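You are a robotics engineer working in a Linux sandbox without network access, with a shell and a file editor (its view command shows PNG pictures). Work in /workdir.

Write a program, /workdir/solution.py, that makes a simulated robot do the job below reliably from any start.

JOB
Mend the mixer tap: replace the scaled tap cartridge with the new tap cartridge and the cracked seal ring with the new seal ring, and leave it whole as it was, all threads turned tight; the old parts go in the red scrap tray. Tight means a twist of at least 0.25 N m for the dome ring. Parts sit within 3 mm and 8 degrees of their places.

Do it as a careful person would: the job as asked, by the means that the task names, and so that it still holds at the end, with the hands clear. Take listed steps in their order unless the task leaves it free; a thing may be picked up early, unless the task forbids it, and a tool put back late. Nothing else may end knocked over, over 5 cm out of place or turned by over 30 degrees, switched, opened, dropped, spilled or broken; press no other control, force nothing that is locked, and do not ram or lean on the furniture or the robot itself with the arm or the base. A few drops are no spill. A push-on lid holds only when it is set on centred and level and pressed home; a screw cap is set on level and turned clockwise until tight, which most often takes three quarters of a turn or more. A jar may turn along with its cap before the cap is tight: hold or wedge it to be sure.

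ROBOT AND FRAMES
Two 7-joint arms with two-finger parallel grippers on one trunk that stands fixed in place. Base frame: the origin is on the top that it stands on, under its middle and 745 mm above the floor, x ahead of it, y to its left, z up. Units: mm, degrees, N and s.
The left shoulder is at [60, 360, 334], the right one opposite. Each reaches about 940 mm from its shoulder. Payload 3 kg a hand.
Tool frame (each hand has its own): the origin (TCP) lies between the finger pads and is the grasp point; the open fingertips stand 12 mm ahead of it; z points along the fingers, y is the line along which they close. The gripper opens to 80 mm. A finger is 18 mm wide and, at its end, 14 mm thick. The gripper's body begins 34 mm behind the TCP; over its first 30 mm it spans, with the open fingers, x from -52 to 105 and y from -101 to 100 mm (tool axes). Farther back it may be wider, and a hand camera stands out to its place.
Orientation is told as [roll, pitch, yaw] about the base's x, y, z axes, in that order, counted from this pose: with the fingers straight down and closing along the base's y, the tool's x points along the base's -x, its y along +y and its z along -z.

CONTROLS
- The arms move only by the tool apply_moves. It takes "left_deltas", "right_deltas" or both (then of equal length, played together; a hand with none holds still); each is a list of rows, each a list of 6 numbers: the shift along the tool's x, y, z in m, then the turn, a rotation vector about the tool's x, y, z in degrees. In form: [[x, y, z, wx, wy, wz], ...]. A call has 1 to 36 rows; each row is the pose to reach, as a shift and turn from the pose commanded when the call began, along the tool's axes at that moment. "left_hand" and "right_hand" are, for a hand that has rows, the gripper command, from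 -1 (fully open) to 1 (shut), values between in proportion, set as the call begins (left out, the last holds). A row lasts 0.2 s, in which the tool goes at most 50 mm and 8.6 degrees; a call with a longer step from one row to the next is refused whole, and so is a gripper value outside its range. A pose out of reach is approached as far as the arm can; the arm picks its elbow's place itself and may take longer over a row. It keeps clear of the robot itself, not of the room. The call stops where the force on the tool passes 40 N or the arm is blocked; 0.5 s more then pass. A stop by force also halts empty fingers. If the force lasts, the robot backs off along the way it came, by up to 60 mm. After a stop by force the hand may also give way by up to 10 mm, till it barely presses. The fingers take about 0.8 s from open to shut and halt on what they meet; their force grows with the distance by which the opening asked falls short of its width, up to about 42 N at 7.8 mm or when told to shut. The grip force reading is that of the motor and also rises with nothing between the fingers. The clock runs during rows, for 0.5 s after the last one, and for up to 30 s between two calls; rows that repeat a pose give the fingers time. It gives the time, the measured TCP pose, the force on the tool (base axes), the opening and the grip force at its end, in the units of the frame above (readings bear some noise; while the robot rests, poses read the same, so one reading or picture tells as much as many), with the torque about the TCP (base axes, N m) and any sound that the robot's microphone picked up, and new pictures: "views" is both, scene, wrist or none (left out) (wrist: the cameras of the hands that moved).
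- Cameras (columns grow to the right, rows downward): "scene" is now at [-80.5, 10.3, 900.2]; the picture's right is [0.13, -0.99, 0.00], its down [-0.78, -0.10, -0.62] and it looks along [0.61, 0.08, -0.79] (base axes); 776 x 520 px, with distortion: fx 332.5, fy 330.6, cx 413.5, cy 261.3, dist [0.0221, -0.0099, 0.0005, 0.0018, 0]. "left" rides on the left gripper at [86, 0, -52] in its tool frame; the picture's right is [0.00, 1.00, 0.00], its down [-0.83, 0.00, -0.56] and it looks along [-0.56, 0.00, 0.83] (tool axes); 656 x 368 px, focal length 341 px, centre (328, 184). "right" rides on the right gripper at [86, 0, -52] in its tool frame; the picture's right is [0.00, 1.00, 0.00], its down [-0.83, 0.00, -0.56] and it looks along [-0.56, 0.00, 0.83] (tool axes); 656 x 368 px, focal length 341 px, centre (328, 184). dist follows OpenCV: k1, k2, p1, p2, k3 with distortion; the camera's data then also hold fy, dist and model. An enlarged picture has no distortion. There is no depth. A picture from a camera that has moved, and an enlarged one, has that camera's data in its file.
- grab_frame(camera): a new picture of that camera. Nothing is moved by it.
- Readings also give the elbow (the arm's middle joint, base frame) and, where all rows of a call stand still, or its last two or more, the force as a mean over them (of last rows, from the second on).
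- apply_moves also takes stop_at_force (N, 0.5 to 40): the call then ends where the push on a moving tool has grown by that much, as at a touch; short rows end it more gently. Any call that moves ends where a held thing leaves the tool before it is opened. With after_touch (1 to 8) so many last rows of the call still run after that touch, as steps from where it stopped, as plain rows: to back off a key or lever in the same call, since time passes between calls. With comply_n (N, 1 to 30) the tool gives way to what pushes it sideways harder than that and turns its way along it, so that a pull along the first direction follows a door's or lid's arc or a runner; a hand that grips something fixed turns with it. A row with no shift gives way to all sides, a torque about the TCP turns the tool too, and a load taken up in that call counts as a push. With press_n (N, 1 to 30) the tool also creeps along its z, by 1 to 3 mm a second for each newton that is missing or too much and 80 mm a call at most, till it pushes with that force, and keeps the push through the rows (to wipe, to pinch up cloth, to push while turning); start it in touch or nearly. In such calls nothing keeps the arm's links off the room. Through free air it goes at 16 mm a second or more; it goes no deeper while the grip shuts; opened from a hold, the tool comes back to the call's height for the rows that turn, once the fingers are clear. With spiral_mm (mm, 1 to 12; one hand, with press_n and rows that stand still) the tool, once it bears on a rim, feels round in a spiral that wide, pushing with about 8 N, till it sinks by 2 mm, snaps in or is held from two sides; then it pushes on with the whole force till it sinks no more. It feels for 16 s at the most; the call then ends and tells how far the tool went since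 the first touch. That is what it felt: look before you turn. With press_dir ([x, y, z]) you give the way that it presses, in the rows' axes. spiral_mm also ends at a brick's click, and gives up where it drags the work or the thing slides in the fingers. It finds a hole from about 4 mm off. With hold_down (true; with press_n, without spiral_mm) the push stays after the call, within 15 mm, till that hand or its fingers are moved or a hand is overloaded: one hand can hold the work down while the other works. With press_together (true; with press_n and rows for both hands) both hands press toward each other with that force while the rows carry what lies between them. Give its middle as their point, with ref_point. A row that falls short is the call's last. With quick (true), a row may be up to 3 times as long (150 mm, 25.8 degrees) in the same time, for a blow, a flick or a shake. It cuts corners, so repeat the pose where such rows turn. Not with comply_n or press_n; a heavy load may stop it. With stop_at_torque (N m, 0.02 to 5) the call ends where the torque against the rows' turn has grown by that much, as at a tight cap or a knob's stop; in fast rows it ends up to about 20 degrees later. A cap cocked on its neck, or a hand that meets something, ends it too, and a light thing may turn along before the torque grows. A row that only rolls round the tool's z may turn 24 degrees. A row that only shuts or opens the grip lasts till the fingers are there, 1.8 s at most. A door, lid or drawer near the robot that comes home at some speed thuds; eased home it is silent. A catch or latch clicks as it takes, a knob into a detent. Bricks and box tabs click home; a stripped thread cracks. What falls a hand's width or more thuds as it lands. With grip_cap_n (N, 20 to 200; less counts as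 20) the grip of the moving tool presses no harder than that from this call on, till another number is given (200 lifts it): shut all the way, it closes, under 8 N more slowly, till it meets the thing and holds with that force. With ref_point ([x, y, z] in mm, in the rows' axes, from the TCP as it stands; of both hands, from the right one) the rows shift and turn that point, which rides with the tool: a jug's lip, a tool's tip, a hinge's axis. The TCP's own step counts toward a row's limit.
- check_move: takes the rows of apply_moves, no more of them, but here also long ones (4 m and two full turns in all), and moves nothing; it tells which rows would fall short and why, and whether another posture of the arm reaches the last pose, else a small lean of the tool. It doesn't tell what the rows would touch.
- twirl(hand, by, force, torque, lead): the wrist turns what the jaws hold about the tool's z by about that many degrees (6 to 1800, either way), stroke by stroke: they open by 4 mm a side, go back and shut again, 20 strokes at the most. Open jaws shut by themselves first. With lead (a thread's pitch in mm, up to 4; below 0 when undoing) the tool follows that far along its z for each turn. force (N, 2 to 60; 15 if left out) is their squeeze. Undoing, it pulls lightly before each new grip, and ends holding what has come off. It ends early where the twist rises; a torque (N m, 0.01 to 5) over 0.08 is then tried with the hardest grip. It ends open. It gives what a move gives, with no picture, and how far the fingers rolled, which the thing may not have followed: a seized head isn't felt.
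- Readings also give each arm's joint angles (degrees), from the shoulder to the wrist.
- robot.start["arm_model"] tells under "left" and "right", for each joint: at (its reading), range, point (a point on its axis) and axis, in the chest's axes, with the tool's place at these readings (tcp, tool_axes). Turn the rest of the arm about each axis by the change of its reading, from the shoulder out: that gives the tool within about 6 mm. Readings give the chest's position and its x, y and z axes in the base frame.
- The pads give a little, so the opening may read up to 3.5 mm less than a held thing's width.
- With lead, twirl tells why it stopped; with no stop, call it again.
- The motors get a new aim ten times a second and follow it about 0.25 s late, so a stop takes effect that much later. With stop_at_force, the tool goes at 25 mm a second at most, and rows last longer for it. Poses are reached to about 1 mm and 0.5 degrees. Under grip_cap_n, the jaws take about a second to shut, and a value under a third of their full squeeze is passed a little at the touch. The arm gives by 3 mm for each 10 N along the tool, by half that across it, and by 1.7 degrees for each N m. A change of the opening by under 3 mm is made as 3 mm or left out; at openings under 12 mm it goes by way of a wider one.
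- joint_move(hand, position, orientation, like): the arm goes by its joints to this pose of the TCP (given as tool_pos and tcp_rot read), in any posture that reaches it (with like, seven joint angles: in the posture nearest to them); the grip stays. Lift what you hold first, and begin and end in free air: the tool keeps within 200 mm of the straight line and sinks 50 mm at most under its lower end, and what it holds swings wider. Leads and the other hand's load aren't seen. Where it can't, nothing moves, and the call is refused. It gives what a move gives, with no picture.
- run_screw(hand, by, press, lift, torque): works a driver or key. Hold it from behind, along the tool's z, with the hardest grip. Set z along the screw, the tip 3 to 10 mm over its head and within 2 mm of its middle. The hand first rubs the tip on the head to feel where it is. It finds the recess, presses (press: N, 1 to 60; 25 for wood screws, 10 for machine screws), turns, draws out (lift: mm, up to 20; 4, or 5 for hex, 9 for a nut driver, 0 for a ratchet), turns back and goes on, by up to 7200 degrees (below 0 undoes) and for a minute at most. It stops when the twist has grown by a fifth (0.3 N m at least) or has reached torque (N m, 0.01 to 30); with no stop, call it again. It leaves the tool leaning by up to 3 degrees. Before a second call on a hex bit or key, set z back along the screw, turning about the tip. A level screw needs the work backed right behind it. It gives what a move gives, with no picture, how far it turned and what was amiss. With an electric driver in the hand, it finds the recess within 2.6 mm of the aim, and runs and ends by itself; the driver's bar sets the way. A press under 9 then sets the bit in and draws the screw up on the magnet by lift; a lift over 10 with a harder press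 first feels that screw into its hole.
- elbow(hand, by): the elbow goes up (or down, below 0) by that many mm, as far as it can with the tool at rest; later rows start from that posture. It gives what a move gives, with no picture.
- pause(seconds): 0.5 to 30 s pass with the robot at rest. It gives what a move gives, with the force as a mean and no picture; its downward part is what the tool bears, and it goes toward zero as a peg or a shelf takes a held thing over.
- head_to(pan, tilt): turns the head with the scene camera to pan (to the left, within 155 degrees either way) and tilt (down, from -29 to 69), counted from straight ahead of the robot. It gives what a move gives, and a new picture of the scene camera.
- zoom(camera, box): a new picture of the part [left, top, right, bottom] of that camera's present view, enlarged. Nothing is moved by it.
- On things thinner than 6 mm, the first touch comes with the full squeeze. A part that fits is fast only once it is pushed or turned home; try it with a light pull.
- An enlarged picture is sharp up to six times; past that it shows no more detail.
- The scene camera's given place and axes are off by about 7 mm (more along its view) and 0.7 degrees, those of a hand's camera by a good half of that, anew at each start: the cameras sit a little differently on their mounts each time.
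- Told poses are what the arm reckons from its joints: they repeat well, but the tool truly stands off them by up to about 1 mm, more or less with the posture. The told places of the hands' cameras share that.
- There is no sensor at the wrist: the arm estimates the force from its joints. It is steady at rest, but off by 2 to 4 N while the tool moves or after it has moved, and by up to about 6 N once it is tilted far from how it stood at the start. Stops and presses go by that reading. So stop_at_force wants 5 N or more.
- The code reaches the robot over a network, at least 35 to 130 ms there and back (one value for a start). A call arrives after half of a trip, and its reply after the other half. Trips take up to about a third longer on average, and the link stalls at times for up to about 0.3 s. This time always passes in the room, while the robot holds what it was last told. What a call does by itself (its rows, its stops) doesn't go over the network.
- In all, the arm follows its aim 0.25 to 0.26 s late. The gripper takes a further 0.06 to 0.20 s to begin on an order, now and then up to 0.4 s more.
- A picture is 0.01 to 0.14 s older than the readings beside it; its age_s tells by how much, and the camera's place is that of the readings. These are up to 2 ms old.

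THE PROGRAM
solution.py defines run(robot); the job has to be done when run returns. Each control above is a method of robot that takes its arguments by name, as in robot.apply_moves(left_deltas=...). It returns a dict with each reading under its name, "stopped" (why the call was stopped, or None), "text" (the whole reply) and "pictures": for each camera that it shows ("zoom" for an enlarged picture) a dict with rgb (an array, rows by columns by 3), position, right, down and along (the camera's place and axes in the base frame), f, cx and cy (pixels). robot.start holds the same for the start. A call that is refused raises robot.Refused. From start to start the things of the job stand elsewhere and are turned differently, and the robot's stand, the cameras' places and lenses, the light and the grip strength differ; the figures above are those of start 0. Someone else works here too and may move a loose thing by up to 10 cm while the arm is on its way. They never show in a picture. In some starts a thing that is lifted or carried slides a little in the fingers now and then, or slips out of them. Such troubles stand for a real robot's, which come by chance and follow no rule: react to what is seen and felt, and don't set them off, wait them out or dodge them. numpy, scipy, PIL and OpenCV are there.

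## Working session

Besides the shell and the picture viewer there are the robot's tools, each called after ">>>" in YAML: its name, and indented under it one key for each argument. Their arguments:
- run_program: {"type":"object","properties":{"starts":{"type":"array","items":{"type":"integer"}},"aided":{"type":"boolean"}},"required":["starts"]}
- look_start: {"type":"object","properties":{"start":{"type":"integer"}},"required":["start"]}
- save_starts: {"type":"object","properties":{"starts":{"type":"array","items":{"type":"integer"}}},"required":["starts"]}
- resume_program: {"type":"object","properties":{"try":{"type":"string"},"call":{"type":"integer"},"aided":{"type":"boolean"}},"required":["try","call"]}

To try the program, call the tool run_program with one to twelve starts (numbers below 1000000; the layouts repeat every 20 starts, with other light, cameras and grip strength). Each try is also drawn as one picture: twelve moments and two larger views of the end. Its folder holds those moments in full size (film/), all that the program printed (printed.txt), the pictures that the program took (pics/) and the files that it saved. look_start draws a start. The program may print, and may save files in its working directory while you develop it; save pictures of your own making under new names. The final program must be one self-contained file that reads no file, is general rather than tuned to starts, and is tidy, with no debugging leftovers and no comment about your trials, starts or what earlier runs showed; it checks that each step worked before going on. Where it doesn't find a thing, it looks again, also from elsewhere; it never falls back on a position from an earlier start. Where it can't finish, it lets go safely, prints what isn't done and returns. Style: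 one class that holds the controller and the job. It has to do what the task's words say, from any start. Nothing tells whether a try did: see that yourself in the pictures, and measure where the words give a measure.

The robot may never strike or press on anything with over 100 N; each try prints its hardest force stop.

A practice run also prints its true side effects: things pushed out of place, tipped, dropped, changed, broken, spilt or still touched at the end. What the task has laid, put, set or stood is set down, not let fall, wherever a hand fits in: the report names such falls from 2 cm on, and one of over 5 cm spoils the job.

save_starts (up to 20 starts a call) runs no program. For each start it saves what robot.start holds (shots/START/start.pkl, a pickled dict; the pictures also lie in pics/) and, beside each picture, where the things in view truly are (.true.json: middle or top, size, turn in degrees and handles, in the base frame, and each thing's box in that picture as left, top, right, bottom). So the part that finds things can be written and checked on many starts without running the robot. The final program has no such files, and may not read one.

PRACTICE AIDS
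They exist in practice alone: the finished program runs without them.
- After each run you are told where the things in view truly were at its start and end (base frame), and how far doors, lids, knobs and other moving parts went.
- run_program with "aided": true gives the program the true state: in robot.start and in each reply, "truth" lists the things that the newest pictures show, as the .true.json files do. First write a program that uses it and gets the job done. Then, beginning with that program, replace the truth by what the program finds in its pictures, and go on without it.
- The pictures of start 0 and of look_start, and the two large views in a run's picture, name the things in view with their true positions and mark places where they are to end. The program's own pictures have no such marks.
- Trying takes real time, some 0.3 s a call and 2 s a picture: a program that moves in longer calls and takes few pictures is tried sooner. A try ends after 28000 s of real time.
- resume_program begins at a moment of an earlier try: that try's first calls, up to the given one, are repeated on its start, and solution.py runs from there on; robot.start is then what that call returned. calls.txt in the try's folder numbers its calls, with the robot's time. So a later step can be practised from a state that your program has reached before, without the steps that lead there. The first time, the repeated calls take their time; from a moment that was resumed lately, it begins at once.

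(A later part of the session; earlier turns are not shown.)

```bash
cd /workdir && sed -n 1,470p src/d_job.py
```

```text
# ---------------------------------------------------------------- the job

class TapMender:
    """Drives the arms and does the job. The right hand works; the left fetches what is out of its reach."""

    def __init__(self, robot):
        self.robot, self.reading, self.mounts = robot, dict(robot.start), {}
        self.hand, self.aim, self.sounds = "left", None, ""
        self.held, self.in_hand, self.way = None, None, None
        all_round, square = range(0, 360, 15), (90, 0, 180, 270)
        cartridge_leans = [(0, (0, 30, 60)), (-90, all_round)]
        self.table = make_thing("table", TABLE)
        self.table.pose = np.eye(4)
        self.board = make_thing("board", BOARD + TAP, BOARD_BULK, [(0, range(0, 360, 4))])
        self.tap = make_thing("tap", TAP)
        self.tray = make_thing("scrap tray", TRAY, TRAY_BULK, [(0, range(0, 180, 8))])
        self.leaflet = make_thing("leaflet", LEAFLET, LEAFLET_BULK, [(0, range(0, 360, 4))])
        self.lever = make_thing(
            "lever", LEVER, LEVER[:2], [(0, range(0, 360, 10)), (184, range(0, 360, 10))],
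            seat=115.0, grips=grips([14.5], 44.6, (90, 270, 60, 120, 240, 300)),
            under_grips=grips([8], 44.6, (60, 120, 240, 300), pitch=180))
        self.dome = make_thing(
            "dome ring", DOME, DOME[:1], [(0, [0]), (180, [0])],
            seat=86.0, grips=grips([14.5], 49.0, all_round), under_grips=grips([9], 49.0, all_round, pitch=180))
        self.old_cartridge = make_thing(
            "old cartridge", cartridge_shape(ANY, ANY, ANY), None, cartridge_leans, (BLUE, -1, 0.04),
            seat=64.0, grips=grips([63.5], 8.0, square))
        self.cartridge = make_thing(
            "new cartridge", cartridge_shape(BLUE, WHITE, BRASS), None, cartridge_leans, (BLUE, -1, 1),
            seat=64.0, grips=grips([63.5], 8.0, square), righting_grip=grips([46], 24.1, [0], pitch=70)[0])
        self.old_seal = make_thing(
            "old seal ring", seal_shape(ANY, ANY), None, [(0, [0])], (GREEN, -1, 0.015),
            seat=96.2, grips=grips([8, 11.7], 37.0, all_round, give=27))
        self.seal = make_thing(
            "new seal ring", seal_shape(GREEN, NOT_GREEN), None, [(0, [0])], (GREEN, 0.015, 1),
            seat=96.2, grips=grips([8, 11.7], 37.0, all_round, give=22),
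            righting_grip=grips([3], 37.0, [0], pitch=70, give=22)[0],
            wall_grips=grips([14.5], 7.7, all_round, aside=14.1, spare=6.6))
        self.parts = [self.lever, self.dome, self.old_cartridge, self.cartridge, self.old_seal, self.seal]
        self.things = [self.table, self.board, self.tap, self.tray, self.leaflet] + self.parts
        self.seals, self.stack = self.parts[4:], [self.cartridge, self.seal, self.dome, self.lever]
        self.jobs = [self.old_seal, self.old_cartridge] + self.stack + [self.tray]
        self.surveyed, self.done, self.tries = False, [], 0

    # ------------------------------------------------------------ driving the hand in use

    @staticmethod
    def require(condition, trouble):
        if not condition:
            raise RuntimeError(trouble)

    def read(self, name):
        return np.array(self.reading[f"{self.hand}_{name}"], float)

    def tool(self):
        attitude = Rotation.from_euler("xyz", self.read("tcp_rot"), degrees=True).as_matrix()
        return frame(self.read("tool_pos"), 0, attitude @ DOWN)

    def heading(self):
        return posture(self.hand, self.aim)[3]

    def elbow_swing(self):
        return abs(self.read("joint angles")[2])

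    def pressing(self):
        return np.linalg.norm(self.read("wrist_force")) > 5.5

    def play(self, rows, **options):
        """Plays rows and keeps track of the commanded pose and the load; tells whether the call ended early."""
        reply = self.robot.apply_moves(**{f"{self.hand}_deltas": rows}, **options)
        self.reading.update(reply)
        self.sounds += str(reply.get("heard") or "")
        aim, thing = after_row(self.aim, rows[-1]), self.held
        lag = row_to(aim, self.tool())
        stopped = bool(self.reading["stopped"] or np.linalg.norm(lag[:3]) > 0.012 or np.linalg.norm(lag[3:]) > 6)
        self.aim = after_row(aim, lag, 1.0 if stopped else 0.0 if self.pressing() else 0.35)
        if thing:
            thing.pose = self.tool() @ self.in_hand
            if self.read("grip_width") < self.way.widths[0]:
                self.lose(thing)
        return stopped

    def lose(self, thing):
        """Notes that the held part has fallen, and may have knocked those below it."""
        self.held = None
        for part in [thing] + self.neighbours(thing):
            part.lost = True
        raise RuntimeError(f"the {thing.name} slipped out of the fingers")

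    def move(self, goals, step=40.0, **options):
        """Leads the tool through these poses, dwelling at the corners; tells whether it was stopped on the way."""
        path = [pose for here, there in zip([self.aim] + goals, goals)
                for pose in between(self.hand, here, there, step) + [there]][:-1]
        while path:
            rows = [row_to(self.aim, pose) for pose in path[:36]]
            count = next((k for k, row in enumerate(rows) if np.linalg.norm(row[3:]) > 165), len(rows))
            if self.play(rows[:count], **options):
                return True
            path = path[count:]
        return False

    def feel(self, goal, step=5.0, force=12):
        """Goes toward a pose until the tool meets something; gives the height by which it stays above it."""
        self.move([goal], step, stop_at_force=force)
        return self.tool()[2, 3] - goal[2, 3]

    def roll(self, degrees, rise=0.0, step=20.0, **options):
        """Turns the upright tool anticlockwise about its axis; tells whether it was stopped."""
        shares = np.linspace(0, 1, int(np.ceil(abs(degrees) / step)) + 1)[1:]
        return self.play([[0, 0, -rise * share / 1000, 0, 0, -degrees * share] for share in shares], **options)

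    def set_opening(self, opening):
        self.play([[0.0] * 6], **{f"{self.hand}_hand": float(np.clip(1 - opening / 40, -1, 1))})

    def relax(self):
        """Gives way until the tool no longer presses on anything."""
        for _ in range(3):
            if self.pressing():
                self.move([frame(self.read("wrist_force") / [7, 7, 3.3]) @ self.aim], 3)

    def let_go(self):
        self.relax()
        self.held = None
        if self.way:
            self.set_opening(self.way.opening)
            self.way = None

    # ------------------------------------------------------------ keeping clear

    def obstacles(self, *without):
        return [shape for thing in self.things if thing.pose is not None and thing not in without
                for shape in placed(thing.bulk, thing.pose)]

    def standing(self):
        """The obstacles that rise above the board."""
        return [shape for shape in self.obstacles(self.held) if shape.high[2] > BOARD_TOP + 2]

    def arm_parts(self, tool, opening):
        return [*placed(finger_shape(round(opening)) + PALM, tool), *placed(SLEEVE, forearm_pose(self.hand, tool))]

    def load_parts(self, tool):
        return list(placed(self.held.bulk, tool @ self.in_hand)) if self.held else []

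    def is_clear(self, tools, obstacles, opening, margin=12):
        return all(gap(part, shape) > margin for tool in tools
                   for part in self.arm_parts(tool, opening) + self.load_parts(tool) for shape in obstacles)

    def travel(self, goal):
        """Goes up, across and down to a pose, no higher than it takes to pass everything."""
        obstacles, opening = self.obstacles(self.held), float(self.read("grip_width"))
        for height in range(100, 420, 10):
            over = [raised(pose, max(0, height - pose[2, 3])) for pose in (self.aim, goal)]
            if self.is_clear(over + between(self.hand, *over, 15), obstacles, opening):
                corners = [pose for pose, last in zip(over + [goal], [self.aim] + over) if not np.allclose(pose, last)]
                self.require(not self.move(corners, 25 if self.held else 40), "the arm was stopped on its way")
                self.require(np.linalg.norm(self.tool()[:3, 3] - goal[:3, 3]) < 8, "the arm fell short")
                return
        raise RuntimeError("there is no clear way for the hand")

    def reaches(self, goal):
        rows = [row_to(self.aim, pose) for pose in between(self.hand, self.aim, goal, 100)[::-3][::-1]]
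        return "fall short" not in self.robot.check_move(**{f"{self.hand}_deltas": rows})["text"]

    def choose(self, options, thing, level, room, surcharge=lambda tool: 0.0):
        """The best of (cost, tool pose, opening, tag) options at which the hand and its load fit in, or None.

        What rises above the level and is nearer than room adds to the cost.
        """
        obstacles, best, least = self.obstacles(thing), None, np.inf
        standing = np.array([shape.high[2] > level + 2 for shape in obstacles])
        for cost, tool, opening, tag in sorted(options, key=lambda option: option[0]):
            if cost >= least or not in_range(self.hand, tool):
                continue
            for rise in (0, 25, 60):
                arm, load = self.arm_parts(raised(tool, rise), opening), self.load_parts(raised(tool, rise))
                gaps = np.array([min(gap(part, shape) for part in (arm + load if high else arm))
                                 for shape, high in zip(obstacles, standing)])
                cost += np.sum(np.maximum(room - gaps[standing], 0) ** 2) if gaps.min() > 1 else np.inf
                if cost >= least:
                    break
            if cost < least:
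                cost += surcharge(tool)
            if cost < least and (tilt(tool) > 165 or self.reaches(tool)):
                best, least = (tool, tag), cost
        return best

    def park(self):
        """Takes the arm out of the way, by its joints if the elbow has wandered aside."""
        place = [560.0, 520.0 if self.hand == "left" else -520.0, 400.0]
        if self.elbow_swing() < 70:
            self.travel(tool_pose(*place, 0))
        if self.elbow_swing() > 45:
            self.move([raised(self.aim, place[2] - self.aim[2, 3])])
            self.reading.update(self.robot.joint_move(hand=self.hand, position=place, orientation=[0, 0, 0],
                                                      like=[0, 0, 0, 115, 0, 70, 0]))
            self.aim = self.tool()

    def switch(self, hand, way=None, in_hand=None):
        self.hand, self.way, self.in_hand = hand, way, in_hand
        self.aim = self.tool()

    def use(self, hand):
        """Hands the work to this arm, with the other one out of the way."""
        if hand != self.hand:
            self.park()
            self.switch(hand)

    # ------------------------------------------------------------ looking

    def look(self):
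        view = make_view(self.robot.grab_frame(camera=self.hand)["pictures"][self.hand], self.mounts.get(self.hand))
        view.fingers = [(finger_shape(round(float(self.read("grip_width")))), self.tool())]
        return view

    def look_round(self, point, headings):
        """Views from as near a point as the arm turns freely at, at headings from the wrist's middle."""
        views, obstacles, outward = [], self.obstacles(), at_height(point - SHOULDERS[self.hand], 0)
        span = np.linalg.norm(outward)
        point = point + outward * (np.clip(span, 300 + 0.7 * point[2], 796) / span - 1)
        headings = middle_heading(self.hand, point) + np.array(headings)
        for heading in headings[::1 if self.heading() < headings.mean() else -1]:
            goal = tool_pose(*point, heading)
            while not self.is_clear([goal], obstacles, 80):
                goal = raised(goal, 10)
            self.travel(goal)
            if self.read("grip_width") < 75:
                self.set_opening(80)
            views.append(self.look())
        return views

    def screen(self, views, thing):
        """Tells the views what may hide the thing."""
        others = [other for other in self.things[2:] if other is not thing and other.pose is not None]
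        for view in views:
            view.screens = view.fingers + [(other.bulk, other.pose) for other in others]

    def ground(self, point):
        """The height of the flat top on which something would come to lie at this point."""
        tops = [shape for thing in (self.board, self.tap, self.tray) if thing.pose is not None
                for shape in placed(thing.bulk[:2 if thing is self.board else 1], thing.pose)]
        return max((top.high[2] for top in tops if (top.planes @ np.r_[point[:2], top.high[2] - 1.5, 1]).max() < 0),
                   default=0.0)

    def at_hand(self, places):
        """Tells which places lie on the board or on the table close to it, ahead of the robot."""
        x, y, _ = np.moveaxis(moved(np.linalg.inv(self.board.pose), places), -1, 0)
        return (np.abs(x) < 400) & (y > -200) & (y < 400) & (places[..., 0] > 120)

    def seeds(self, thing, view, centre, radius):
        """Poses in which the view may show the thing, each slid along its ray onto the ground there."""
        def allowed(places):
            near = (np.linalg.norm(places[..., :2] - centre[:2], axis=-1) < radius) & self.at_hand(places)
            for other in (self.leaflet, self.tap):
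                if other is not thing and other.pose is not None:
                    near[near] = ~hidden(places[near], view.pose[:3, 3], other.bulk, other.pose)
            return near

        for pose in search(thing.looks, [raised(rest, BOARD_TOP) for rest in thing.rests], view, allowed):
            middle = moved(pose, middle_of(thing.looks))
            ray = middle - view.pose[:3, 3]
            yield frame(ray / ray[2] * (self.ground(middle) - BOARD_TOP)) @ pose

    def perches(self, thing):
        """Poses in which a part may sit on the tap or, for the old seal ring, on the old cartridge."""
        if not hasattr(thing, "seat"):
            return []
        bases = [self.seat(thing)]
        if thing is self.old_seal and self.old_cartridge.pose is not None:
            bases.append(self.old_cartridge.pose @ frame(CARTRIDGE_SHOULDER * UP))
        rise, lean = (12, 25) if thing in self.seals else (22, 10)
        places = [frame(z * UP) for z in (0, 5, 10, 16, 24, 32)] + leant_all_round(rise, lean)
        return [base @ place for base in bases for place in places]

    def plausible(self, thing, pose, views):
        """Tells whether a pose has the thing's colour and doesn't lie within something else."""
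        tone, least, most = thing.hue
        nested = [self.old_cartridge, self.old_seal]
        main, others = next(placed(thing.bulk, pose)), self.obstacles(*(nested if thing in nested else [thing]))
        free = self.on_tap(pose) or all(gap(main, shape) > -7 for shape in others)
        return free and self.at_hand(pose[:3, 3]) and least < tint(thing.looks, pose, views, tone) < most

    def spot(self, thing, views, centre, radius, ruled_out=()):
        """The pose of a thing in these views, or None where they don't show it."""
        def ranked(poses, slack, reaches, so_far=()):
            fits = [fit(thing.looks, pose, views, slack, reaches) for pose in poses]
            scored = [(likeness(thing.looks, pose, views), pose) for pose in fits if self.plausible(thing, pose, views)
                      and all(np.linalg.norm(pose[:3, 3] - point) > 10 for point in ruled_out)]
            return sorted([*so_far, *scored], key=lambda pair: -pair[0]) or [(0.0, None)]

        self.screen(views, thing)
        loosely = [5, 5, 4, 4, 4, 8], (12, 8, 5, 3, 2, 2)
        found = ranked([] if thing.pose is None else [thing.pose], [3, 3, 3, 2, 2, 4], (8, 5, 3, 2, 2))
        for view in [None] + views:
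            if found[0][0] < (0.62 if thing.lost else 0.52):
                guesses = self.seeds(thing, view, centre, radius) if view else self.perches(thing)
                found = ranked(guesses, *loosely, found)
        if thing.lost and found[0][0] < 0.55:
            guesses = [pose for score, level in found[:3] if score for pose in tipped(thing, level)]
            found = ranked(guesses, *loosely, found)
        score, pose = found[0]
        if score and thing is self.cartridge and not self.on_tap(pose):
            turns = [fit(thing.looks, pose @ frame(yaw=yaw), views, [1, 1, 1, 1, 1, 8], (6, 3, 2))
                     for yaw in range(0, 360, 15)]
            pose = max(turns, key=lambda turned: np.sum(edges_found(thing.looks, turned, views) - 0.4))
        if score and tilt(pose) < 5:
            score, pose = ranked([frame(pose[:3, 3], bearing(pose[:3, 0]))], [2, 2, 2, 0, 0, 3], (4, 3, 2, 2))[0]
        thing.score = score
        return pose if score > 0.35 else None

    def refit_tap(self, views):
        self.screen(views, self.tap)
        pose = fit(TAP, self.tap.pose, views, [2, 2, 0, 0, 0, 1], (6, 4, 3, 2, 2))
        if likeness(TAP, pose, views) < 0.28:
            self.mounts.pop(self.hand)
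            raise RuntimeError("the tap is not where it was")
        self.tap.pose = pose

    def inspect(self, thing, hand):
        """Looks at a thing from close by and from several sides; tells whether it is there."""
        for _ in range(3):
            middle = moved(thing.pose, middle_of(thing.looks))
            at_tap = apart(middle, self.tap.pose[:3, 3]) < 30
            suits = (apart(middle, SHOULDERS[hand]) < 796) != (thing.hemmed_in % 2)
            self.use(hand if suits else other_hand(hand))
            if self.hand not in self.mounts:
                self.calibrate()
            height = max(100, moved(thing.pose, corners_of(thing.looks))[:, 2].max() + 55, 170 * (thing is self.tray))
            headings = (-100, 0, 100) if thing is self.cartridge and not at_tap else (-30, 60)
            views = self.look_round(at_height(self.tap.pose[:3, 3] if at_tap else middle, height), headings)
            if at_tap:
                self.refit_tap(views)
            if thing is self.tap:
                return True
            thing.pose = self.spot(thing, views, middle, 160)
            if thing.pose is None:
                return False
            if np.linalg.norm(moved(thing.pose, middle_of(thing.looks)) - middle) < 25:
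                return True
        return False

    def locate(self, thing, hand="right"):
        """Finds a thing, from elsewhere if it isn't where it was; ends with this hand over it if it reaches."""
        expected, finds, ruled_out = thing.pose, [], []
        lookouts = [] if expected is None else [None, at_height(expected[:3, 3], 240)]
        for lookout in lookouts + [moved(self.tap.pose, (along, 0, 300)) for along in (0, 140, -120)]:
            if lookout is not None:
                thing.lost = True
                self.use("right")
                thing.pose = self.spot(thing, self.look_round(lookout, ALL_SIDES), lookout, 450, ruled_out)
            if thing.pose is not None:
                ruled_out.append(thing.pose[:3, 3])
                if self.inspect(thing, hand):
                    finds.append((thing.score, thing.pose))
                    if thing.score > 0.47 or not thing.lost and np.linalg.norm((thing.pose - expected)[:3, 3]) < 4:
                        break
        thing.score, thing.pose = max(finds, key=lambda find: find[0], default=(0.0, None))
        self.require(finds, f"the {thing.name} is not to be seen")
        thing.lost = False

    def confirm(self, thing):
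        """Takes a last look, from where the hand is, that a thing hasn't been moved."""
        view = self.look()
        self.screen([view], thing)
        fits = [fit(thing.looks, thing.pose, [view], slack, (6, 4, 3, 2))
                for slack in ([0.5, 0.5, 0, 0, 0, 0.5], [2, 2, 2, 0, 0, 2])]
        there = any(likeness(thing.looks, pose, [view]) > 0.55 * thing.score for pose in fits
                    if np.linalg.norm((pose - fits[0])[:3, 3]) < 3)
        self.require(there or self.on_tap(thing.pose), f"the {thing.name} has moved")
        thing.pose = fits[0]

    def find_board(self):
        """Finds the board roughly with the head's camera; gives the view that showed it."""
        height, width = self.robot.start["pictures"]["scene"]["rgb"].shape[:2]
        solids = [BOARD[0], TAP[0]]
        for pan in (None, 0, 35, -35):
            if pan is not None:
                self.robot.head_to(pan=pan, tilt=52)
            view = make_view(self.robot.zoom(camera="scene", box=[0, 0, width, height])["pictures"]["zoom"])
            seeds = search(solids, self.board.rests, view, lambda p: (np.abs(p[..., :2] - [500, 0]) < 400).all(-1))
            fits = [fit(solids, raised(pose, -pose[2, 3]), [view], [10, 10, 0, 0, 0, 4], (5, 3, 2)) for pose in seeds]
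            scores = [likeness(solids, pose, [view]) for pose in fits]
            if max(scores, default=0) > 0.22:
                self.board.pose = self.tap.pose = fits[int(np.argmax(scores))]
                return view
        raise RuntimeError("the tap's board is not to be seen")

    def calibrate(self):
        """Measures the tap's place together with the mounting error of the hand's camera; gives the views."""
        views, pose = [], self.board.pose
        self.mounts.pop(self.hand, None)
        for height, reaches in ((300, (32, 24, 16, 10, 6, 4, 3)), (200, (12, 8, 5, 3, 2, 2))):
            views += self.look_round(moved(pose, height * UP), ALL_SIDES)
            self.screen(views, self.tap)
            for view in views:
                view.pose = view.told @ np.linalg.inv(views[0].told) @ views[0].pose
                view.screens.append(([lathe([(25, 60), (25, 140)], sides=12)], pose))
            pose = fit(self.board.looks, pose, views, [10, 10, 0, 0, 0, 3], reaches, [4, 4, 5, 0.5, 0.5, 0.5])
            self.require(likeness(self.board.looks, pose, views) > 0.3, "the hand's camera doesn't show the tap")
        if self.hand == "right":
            self.board.pose = self.tap.pose = pose
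        self.mounts[self.hand] = np.linalg.inv(views[0].told) @ views[0].pose
        return views

    # ------------------------------------------------------------ handling the parts

    def seat(self, thing, rise=0.0):
        return self.tap.pose @ frame((thing.seat + rise) * UP)

    def is_keyed(self, thing):
        return thing is self.lever or thing is self.cartridge

    def on_tap(self, pose):
        return pose is not None and apart(pose[:3, 3], self.tap.pose[:3, 3]) < 20 and pose[2, 3] > 55

    def is_seated(self, thing, rise=1.5):
        if not self.on_tap(thing.pose):
            return False
        off = np.linalg.inv(self.seat(thing)) @ thing.pose
        askew = self.is_keyed(thing) and abs(bearing(off[:3, 0])) > 6
        return np.hypot(*off[:2, 3]) < 2.2 and -2 < off[2, 3] < rise and tilt(off) < 5 and not askew

    def in_tray(self, thing):
        x, y, z = moved(np.linalg.inv(self.tray.pose) @ thing.pose, middle_of(thing.looks))
        return abs(x) < 58 and abs(y) < 38 and z < 44

    def is_riding(self):
        """Tells whether the old seal ring sits on the old cartridge's neck."""
        if self.old_seal.pose is None or self.old_cartridge.pose is None:
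            return False
        x, y, z = moved(np.linalg.inv(self.old_cartridge.pose), self.old_seal.pose[:3, 3])
        return np.hypot(x, y) < 12 and 25 < z < 70

    def neighbours(self, thing):
        """The loose parts that lie close to a thing, the nearest first."""
        loose = [(apart(part.pose[:3, 3], thing.pose[:3, 3]), part) for part in self.parts
                 if part is not thing and part.pose is not None and not self.on_tap(part.pose)]
        return [part for span, part in sorted(loose, key=lambda pair: pair[0]) if span < 90]

    def grip_options(self, thing, heading):
        """The proper grips on a thing as it lies; with a heading, those near to it are best."""
        on_stand = thing is self.seal and thing.pose[2, 3] > BOARD_TOP + 5 and not self.on_tap(thing.pose)
        ways = thing.wall_grips if on_stand else thing.grips + thing.under_grips
        ways = [way for way in ways if tilt(thing.pose @ way.pose) > 135]
        if thing.righting_grip and 45 < tilt(thing.pose) < 135:
            ways = [from_above(thing.righting_grip, thing.pose)]
        for way in ways:
            tool = thing.pose @ way.pose
            turned, usual = posture(self.hand, tool)[3], middle_heading(self.hand, tool[:3, 3]) + 45
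            cost = abs(turned - usual) / 10 if heading is None else abs(turned - heading)
            if self.is_keyed(thing) and tilt(thing.pose) <= 45:
                at_seat = self.seat(thing) @ way.pose
                cost += 50 * (1 + way.pose[1, 0]) + 1500 * (not in_range("right", at_seat))
            yield way.cost + cost + 1000 * abs(tool[2, 1]), tool, way.opening, way

    def grip(self, thing, way):
        """Shuts the fingers on a thing and checks that they hold it."""
        self.way = way
        self.set_opening(0)
        self.require(way.widths[0] < self.read("grip_width") < way.widths[1], f"the fingers missed the {thing.name}")

    def take(self, thing, heading=None):
        """Brings the fingers round a thing that was just seen and shuts them."""
        heights = moved(thing.pose, corners_of(thing.looks))[:, 2]
        best = self.choose(self.grip_options(thing, heading), thing, heights.min(), 15)
        if not best and heading is None:
            options = [(way.cost, thing.pose @ way.pose, way.opening, way) for way in pinches(thing.bulk, thing.pose)]
            best = self.choose(options, thing, heights.min(), 15)
        thing.hemmed_in = 0 if best else thing.hemmed_in + 1
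```

```bash
cd /workdir && sed -n 471,922p src/d_job.py
```

```text
        self.require(best, f"there is no room for the hand at the {thing.name}")
        tool, way = best
        self.set_opening(way.opening)
        self.travel(raised(tool, heights.max() + 30 - tool[2, 3]))
        self.confirm(thing)
        tool = thing.pose @ way.pose
        self.require(self.feel(tool) < 3, f"the fingers met something at the {thing.name}")
        self.relax()
        self.grip(thing, way)
        self.in_hand = np.linalg.inv(way.pose)
        self.in_hand[[0, 2], 3] = moved(np.linalg.inv(self.tool()), thing.pose[:3, 3])[[0, 2]]

    def pick_up(self, thing):
        riding = self.is_riding() and tilt(self.old_cartridge.pose) < 45
        if thing is self.dome and self.on_tap(thing.pose) and thing.pose[2, 3] < self.seat(thing)[2, 3] + 6:
            self.unscrew()
        else:
            self.take(thing)
        start = self.aim
        stuck = self.move([raised(start, 14)], 2) or self.tool()[2, 3] < start[2, 3] + 10
        self.require(not stuck and self.read("wrist_force")[2] > -8, f"the {thing.name} doesn't come off")
        self.held = thing
        if thing is self.old_seal and riding:
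            self.strip(start)
        else:
            self.move([raised(start, 16)], 2)

    def strip(self, start):
        """Draws the old seal ring off the cartridge's neck. It stays round where the cartridge comes along."""
        way = self.way
        for shift in (0, 0.7, -0.7, 0):
            self.move([raised(start, 46)], 2)
            if self.read("grip_width") < 33:
                return
            self.feel(raised(start, -1), 2, 8)
            self.let_go()
            self.move([start @ frame((shift, 0, 0))], 2)
            self.grip(self.old_seal, way)
            self.held = self.old_seal
        self.let_go()
        raise RuntimeError("the old seal ring clings to the old cartridge")

    def check_grip(self):
        """Looks how the held thing sits in the fingers, as it may have slid; tells whether it was made out."""
        thing, view, back = self.held, self.look(), np.linalg.inv(self.tool())
        view.pose, view.screens = back @ view.pose, [(view.fingers[0][0], np.eye(4))]
        width, squash = float(self.read("grip_width")), np.eye(4)
        if thing in self.seals and 14 < width < 33:
            across, view.leeway = self.in_hand[1, :3], 2.5
            squash[:3, :3] -= (1 - (width + 0.8) / 37) * np.outer(across, across)
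        seeds = [nudged(np.eye(4), [x, 0, z, 0, pitch, 0]) @ self.in_hand @ squash
                 for x in (0, -5, 5) for z in (0, 6) for pitch in (0, -12, 12)]
        fits = [fit(thing.looks, seeds[0], [view], [1, 0.3, 0.3, 0.5, 1, 1], (6, 4, 3, 2))]
        fits += [fit(thing.looks, seed, [view], [3, 0.3, 3, 1.5, 4, 1], (8, 5, 3, 2, 2)) for seed in seeds]
        scores = [likeness(thing.looks, pose, [view]) - 0.02 * np.linalg.norm((pose - seeds[0])[:3, 3])
                  for pose in fits]
        if max(scores[1:]) < scores[0] + 0.08:
            scores = scores[:1]
        if max(scores) > 0.3:
            self.in_hand = fits[int(np.argmax(scores))] @ np.linalg.inv(squash)
        return max(scores) > 0.3

    def righting_cost(self, thing, pose):
        """How hard it is to get at a thing with the grip that rights it, once it has settled from this pose."""
        if not (thing.righting_grip and 45 < tilt(pose) < 135):
            return 0.0
        way = thing.righting_grip
        tool = frame(pose[:3, 3], bearing(-pose[:3, 2]), turn("y", -90)) @ way.pose
        if not (in_range("right", tool) and self.is_clear([tool], self.standing(), way.opening, 4)
                and (self.hand == "left" or self.reaches(tool))):
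            return np.inf
        return 0.0 if self.is_clear([tool], self.standing(), way.opening) else 1000.0

    def setting_leans(self):
        """The tool's leans for setting its load down, the best first: upright or nearly so, else as it lay."""
        upright, plumb = posture(self.hand, np.linalg.inv(self.in_hand))[4:], np.zeros(2)
        steep = np.linalg.norm(upright)
        if steep > 80:
            return [posture(self.hand, self.aim)[4:], plumb]
        return [upright * (1 - 12 / steep), upright * (1 - 25 / steep), plumb] if steep > 45 else [upright, plumb]

    def put_down(self, places, room, headings, into=None):
        """Sets the held thing down at the best of these (cost, point) places."""
        thing = self.held
        options, present = [], self.heading()
        for (rank, lean), heading in product(enumerate(self.setting_leans()), headings):
            tool = tool_pose(0, 0, 0, heading, *lean)
            lowest = min(moved(tool @ self.in_hand, corners_of(thing.bulk))[:, 2].min(), -13.5)
            foot = at_height(moved(tool @ self.in_hand, middle_of(thing.looks)), lowest)
            for cost, point in places:
                wanted = bearing(point - SHOULDERS[self.hand]) if lean[1] > 30 else present
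                options.append((cost + 3000 * rank + abs(wrapped(heading - wanted)) / 5, frame(point - foot) @ tool,
                                self.way.opening, None))
        best = self.choose(options, thing, max(point[2] for _, point in places), room,
                           lambda tool: 0.0 if into else self.righting_cost(thing, tool @ self.in_hand))
        self.require(best, f"there is no room to set the {thing.name} down")
        tool, place = best[0], best[0] @ self.in_hand
        self.travel(raised(tool, max(30, 105 - tool[2, 3])))
        if into:
            self.confirm(into)
        if thing not in self.seals:
            self.check_grip()
        lack = self.feel(self.holding_at(place, 4)) + 4
        self.require(lack < 15, f"the {thing.name} met something on its way down")
        if not self.reading["stopped"]:
            self.feel(self.holding_at(place, -1), 1, 8)
        self.let_go()
        if tilt(thing.pose) <= 45:
            thing.pose = frame(at_height(thing.pose[:3, 3], self.ground(thing.pose[:3, 3])), bearing(thing.pose[:3, 0]))

    def put_aside(self):
        """Sets the held thing down on a free part of the board, if possible one that both arms reach."""
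        points = moved(self.board.pose, [(x, y, BOARD_TOP) for x in range(-210, 211, 30) for y in range(-100, 81, 30)])
        free = np.min([np.linalg.norm(points[:, None, :2] - shape.points[::3, :2], axis=2).min(1)
                       for shape in self.standing()], axis=0)
        places = []
        for point, room in zip(points[free > 22], free[free > 22]):
            misses = sum(not 370 < apart(point, shoulder) < 770 for shoulder in SHOULDERS.values())
            cost = apart(point, self.held.pose[:3, 3]) + 3 * max(0, 90 - room)
            places.append((cost + 2000 * (room <= 40) + 2500 * misses, point))
        self.put_down(places, 25, range(0, 360, 15))

    def take_over(self, thing, giver):
        """Grips a part by its top, clear of the other hand, which holds it from below with its tool at giver."""
        fingers, middle = list(placed(finger_shape(45), giver)), middle_heading(self.hand, giver[:3, 3])

        def cost(way):
            tool = thing.pose @ way.pose
            room = min(gap(mine, other) for mine in placed(finger_shape(45), tool) for other in fingers)
            return abs(posture(self.hand, tool)[3] - middle) - 40 * room

        way = min(thing.grips, key=cost)
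        tool = thing.pose @ way.pose
        self.set_opening(70)
        self.travel(tool @ frame(-120 * UP))
        self.require(not self.move([tool], 5, stop_at_force=12), "the hands got in each other's way")
        self.grip(thing, way)
        self.in_hand = np.linalg.inv(way.pose)

    def turn_over(self):
        """Hands a part that is held from below to the other hand; where that fails, the first one keeps it."""
        thing = self.held
        self.travel(meeting_pose(self.hand))
        self.check_grip()
        giver, keeper = self.tool(), (self.hand, self.way, self.in_hand)
        thing.pose, self.held = giver @ self.in_hand, None
        self.switch(other_hand(self.hand))
        if self.attempt(f"turning the {thing.name} over", lambda: self.take_over(thing, giver)):
            taker = self.hand, self.way, self.in_hand
            self.switch(*keeper)
            keeper = taker
        self.set_opening(70)
        self.move([self.aim @ frame(-120 * UP)], 10)
        self.park()
        self.switch(*keeper)
        self.held = thing

    def fetch(self, thing):
        """Ends with the right hand holding the thing from its top."""
        for _ in range(5):
            self.locate(thing)
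            self.pick_up(thing)
            if self.hand == "right" and any(self.way is way for way in thing.grips):
                return
            if any(self.way is way for way in thing.under_grips):
                self.turn_over()
            self.put_aside()
        raise RuntimeError(f"the {thing.name} won't stand upright")

    def holding_at(self, pose, rise=0.0):
        """The tool's pose that has the held part in this pose, or so much above it."""
        return raised(pose @ np.linalg.inv(self.in_hand), rise)

    def insert(self, seat, hover, allowance, force=12):
        """Lines the held part up so far above its seat and leads it down, a little aside if it keeps catching."""
        for aside in ((0, 0), (0, 0), (1, 0), (-1, 0), (0, 1), (0, -1), (2, 0), (-2, 0)):
            self.move([self.holding_at(seat, hover)], 3)
            self.require(self.check_grip(), f"the {self.held.name} doesn't sit right in the fingers")
            self.move([self.holding_at(seat, hover)], 3)
            over, goal = (self.holding_at(seat, rise) @ frame((*aside, 0)) for rise in (hover - 4, -2))
            self.move([over, goal], 2.5, stop_at_force=force)
            if self.held.pose[2, 3] - seat[2, 3] < allowance:
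                return
        raise RuntimeError(f"the {self.held.name} doesn't go to its seat")

    def facing(self, point, heading):
        """The upright pose at a point that a held round part has when the tool is at this heading."""
        return frame(point, heading - posture(self.hand, np.linalg.inv(self.in_hand))[3])

    def regrip(self, heading):
        """Takes the dome ring anew, at the same height and this heading."""
        height = self.tool()[2, 3]
        self.let_go()
        self.roll(heading - self.heading())
        self.move([tool_pose(*self.tap.pose[:2, 3], height, heading)], 5)
        self.grip(self.dome, self.dome.grips[0])

    def unscrew(self):
        """Turns the dome ring until a light pull finds it free, and ends holding it."""
        first = middle_heading(self.hand, self.tap.pose[:3, 3]) - 120
        self.take(self.dome, first)
        for _ in range(10):
            self.require(not self.roll(240, 1.0), "the dome ring doesn't turn")
            aim, height = self.aim, self.tool()[2, 3]
            self.move([raised(aim, 4)], 1.5)
            if self.tool()[2, 3] > height + 2.5 and self.read("wrist_force")[2] > -5:
                return
            self.move([aim], 2)
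            self.regrip(first)
        raise RuntimeError("the dome ring doesn't come off its thread")

    def tighten(self):
        """Turns the dome ring down until it bears a twist well above what counts as tight."""
        first = middle_heading(self.hand, self.tap.pose[:3, 3]) + 120
        self.take(self.dome, first)
        for _ in range(14):
            slack = self.read("ft_torque")[2]
            if self.roll(-240, -1.2, 15, stop_at_torque=0.55) or self.read("ft_torque")[2] - slack > 0.35:
                twists = []
                while len(twists) < 3 or len(twists) < 9 and twists[-2] < twists[-1] < 0.7:
                    self.roll(-3, step=1)
                    twists.append(self.read("ft_torque")[2])
                if min(max(twists), max(twists) - slack) > 0.45:
                    self.roll(1)
                    self.let_go()
                    return
            self.regrip(first)
        raise RuntimeError("the dome ring doesn't get tight")

    # ------------------------------------------------------------ the steps

    def survey(self):
        self.aim = self.tool()
        self.use("right")
        scene = self.find_board()
        views = self.calibrate()
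        for part in (self.lever, self.dome, self.old_cartridge, self.old_seal):
            part.pose = self.seat(part)
        scene.fingers = []
        fit(self.board.looks, self.board.pose, [scene], np.zeros(6), (10, 6, 4, 3, 2), [4, 4, 6, 0.5, 0.5, 0.5])
        for thing in (self.leaflet, self.tray, self.cartridge, self.seal):
            thing.pose = self.spot(thing, [scene] + views[:4], self.tap.pose[:3, 3], 450)
        for thing in (self.tray, self.cartridge, self.seal):
            if thing.pose is None:
                self.locate(thing)
        self.surveyed = True

    def recover(self, thing):
        """Finds a part that has fallen or, for the old seal ring, has been carried along."""
        if thing is self.old_seal and thing.pose is None:
            thing.pose, thing.lost = self.old_cartridge.pose @ frame(CARTRIDGE_SHOULDER * UP), False
        self.locate(thing, self.hand if thing is self.old_seal else "right")

    def make_room(self, thing):
        """Sets aside the nearest part, as neither hand gets at the thing."""
        thing.hemmed_in = 0
        for other in self.neighbours(thing)[:1]:
            self.locate(other)
            self.pick_up(other)
            self.undo(other)
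            self.put_aside()
            self.locate(other)

    def take_off(self, thing):
        """Takes a part off the tap and sets it aside."""
        self.locate(thing)
        if self.on_tap(thing.pose):
            self.undo(thing)
            self.pick_up(thing)
            self.put_aside()
            self.locate(thing)
        self.require(not self.on_tap(thing.pose), f"the {thing.name} is still on the tap")

    def scrap(self, thing):
        """Puts an old part in the tray. The old seal ring comes out of the tap on the old cartridge's neck."""
        self.locate(self.tray, self.scrap_hand())
        self.locate(thing, self.scrap_hand())
        riding = self.is_riding()
        lies_with_it = riding and thing is self.old_seal and tilt(thing.pose) > 45
        if not (self.in_tray(thing) and (lies_with_it or self.tries >= 4)):
            self.pick_up(thing)
            if riding and thing is self.old_cartridge:
                self.old_seal.pose, self.old_seal.lost = None, True
            ends = [(25.0 * (39 - abs(x)), moved(self.tray.pose, (x, 0, TRAY_FLOOR)))
                    for x in (-39, 39, -33, 33, -25, 25)]
            self.put_down(ends, 7, bearing(self.tray.pose[:3, 0]) + np.arange(0, 360, 15), self.tray)
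            self.locate(thing, self.hand)
        self.require(self.in_tray(thing), f"the {thing.name} isn't in the tray")
        self.done.append(thing)

    def scrap_hand(self):
        """The hand that reaches both ends of the tray."""
        far = self.tray.pose is not None and apart(self.tray.pose[:3, 3], SHOULDERS["right"]) > 765
        return "left" if far else "right"

    def undo(self, thing):
        self.done = [other for other in self.done if other is not thing]

    def hold_to(self, thing, condition, trouble):
        """Reopens a finished job where its result doesn't hold."""
        if not condition:
            self.undo(thing)
            raise RuntimeError(trouble)

    def verify(self, thing):
        """Looks whether a part that was fitted is still seated."""
        self.locate(thing)
        self.hold_to(thing, self.is_seated(thing), f"the {thing.name} has left its seat")

    def refit(self, thing):
        """Puts a part on the tap, unless it is there, and looks whether it is seated."""
        if self.on_tap(thing.pose):
            self.locate(thing)
        if thing is self.dome or not self.is_seated(thing):
            (self.fit_cartridge, self.fit_seal, self.fit_dome, self.fit_lever)[self.stack.index(thing)]()
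            self.let_go()
            self.locate(thing)
        self.require(self.is_seated(thing), f"the {thing.name} isn't seated")
        self.done.append(thing)

    def fit_cartridge(self):
        self.inspect(self.tap, "right")
        self.fetch(self.cartridge)
        self.travel(self.holding_at(self.seat(self.cartridge), 48))
        self.insert(self.seat(self.cartridge), 42, 2)

    def fit_seal(self):
        """Slips the squeezed ring over the stem, where it rounds out, and down the neck."""
        thing, heading = self.seal, bearing(self.tap.pose[:3, 0]) + 90
        self.verify(self.cartridge)
        neck = moved(self.cartridge.pose, CARTRIDGE_SHOULDER * UP)
        if self.on_tap(thing.pose):
            self.take(thing)
            self.held, heading = thing, self.heading()
        else:
            self.fetch(thing)
            self.travel(self.holding_at(self.facing(neck, heading), 48))
            upright = self.check_grip() and abs(self.in_hand[1, 2]) < 0.12
            self.require(upright, "the new seal ring doesn't sit right in the fingers")
            self.move([self.holding_at(self.facing(neck, heading), 42)], 3)
            self.require(self.feel(self.holding_at(self.facing(neck, heading), 24), 2.5) < 3,
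                         "the new seal ring misses the stem")
        self.insert(self.facing(neck, heading), 24, 7, 9)

    def fit_dome(self):
        thing = self.dome
        if not self.on_tap(thing.pose):
            self.verify(self.seal)
        if not self.is_seated(thing, 6):
            self.fetch(thing)
            seat = self.facing(self.seat(thing)[:3, 3], middle_heading(self.hand, self.tap.pose[:3, 3]) + 120)
            self.travel(self.holding_at(seat, 60))
            self.insert(seat, 54, 6.5)
            self.let_go()
        self.tighten()
        thing.pose = self.seat(thing)

    def fit_lever(self):
        thing = self.lever
        if not self.on_tap(thing.pose):
            self.locate(self.cartridge)
        self.fetch(thing)
        seat = frame(at_height(moved(self.cartridge.pose, 60 * UP), thing.seat), bearing(self.cartridge.pose[:3, 0]))
        self.travel(self.holding_at(seat, 32))
        self.sounds = ""
        self.insert(seat, 26, 4, 22)
        for step, force in ((0.7, 34), (2, 40), (4, 40)):
            if "snap" not in self.sounds:
                self.relax()
                self.feel(raised(self.aim, -10 - 8 * step), step, force)

    def check_tray(self):
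        """Looks whether the old parts still lie in the tray."""
        self.locate(self.tray, self.scrap_hand())
        for part in (self.old_cartridge, self.old_seal):
            self.locate(part, self.hand)
            self.hold_to(part, self.in_tray(part), f"the {part.name} has left the tray")
        self.done.append(self.tray)

    def job(self, thing):
        """Words and action for one of the jobs."""
        if thing is self.tray:
            return "checking the scrap tray", self.check_tray
        if thing in self.stack:
            return f"fitting the {thing.name}", lambda: self.refit(thing)
        return f"scrapping the {thing.name}", lambda: self.scrap(thing)

    def next_step(self):
        """What has to be done next, going by where the parts were last seen: words and action."""
        if not self.surveyed:
            return "finding the tap and the parts", self.survey
        for part in self.parts:
            if part.lost:
                return f"finding the {part.name}", lambda: self.recover(part)
            if part.hemmed_in > 1:
                return f"making room at the {part.name}", lambda: self.make_room(part)
        thing = next(thing for thing in self.jobs if thing not in self.done)
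        if self.is_riding() and self.old_cartridge not in self.done:
            thing = self.old_cartridge
        above = self.stack[self.stack.index(thing) + 1:] if thing in self.stack else []
        if thing not in self.stack and self.on_tap(thing.pose):
            above = self.stack
        for part in above[::-1]:
            if self.on_tap(part.pose):
                return f"taking the {part.name} off", lambda: self.take_off(part)
        return self.job(thing)

    def free_hand(self):
        """Sets down what the hand holds, if need be right where it is, and rises clear."""
        def set_aside():
            if self.held:
                self.move([raised(self.aim, 20)], 2)
                self.put_aside()

        def set_down():
            if self.held:
                self.feel(raised(self.aim, 13 - self.aim[2, 3]))

        def rise():
            self.let_go()
            self.move([raised(self.aim, max(0, 170 - self.aim[2, 3]))], 10)
            if self.elbow_swing() > 70:
                self.park()

        for action in (set_aside, set_down, rise):
            self.attempt("freeing the hand", action)

    def attempt(self, words, action):
        try:
            action()
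            return True
        except Exception as trouble:
            print(f"Trouble in {words}: {trouble}")
            return False

    def run(self):
        setbacks = []
        while len(self.done) < len(self.jobs) and len(setbacks) < 16:
            words, action = self.next_step()
            self.tries = setbacks.count(words)
            if self.tries == 6:
                break
            if not self.attempt(words, action):
                setbacks.append(words)
                self.free_hand()
        self.attempt("taking the hand clear", self.park)
        left = [self.job(thing)[0] for thing in self.jobs if thing not in self.done]
        print("Not done: " + ", ".join(left) if left else "The tap is mended.")


def run(robot):
    TapMender(robot).run()
```

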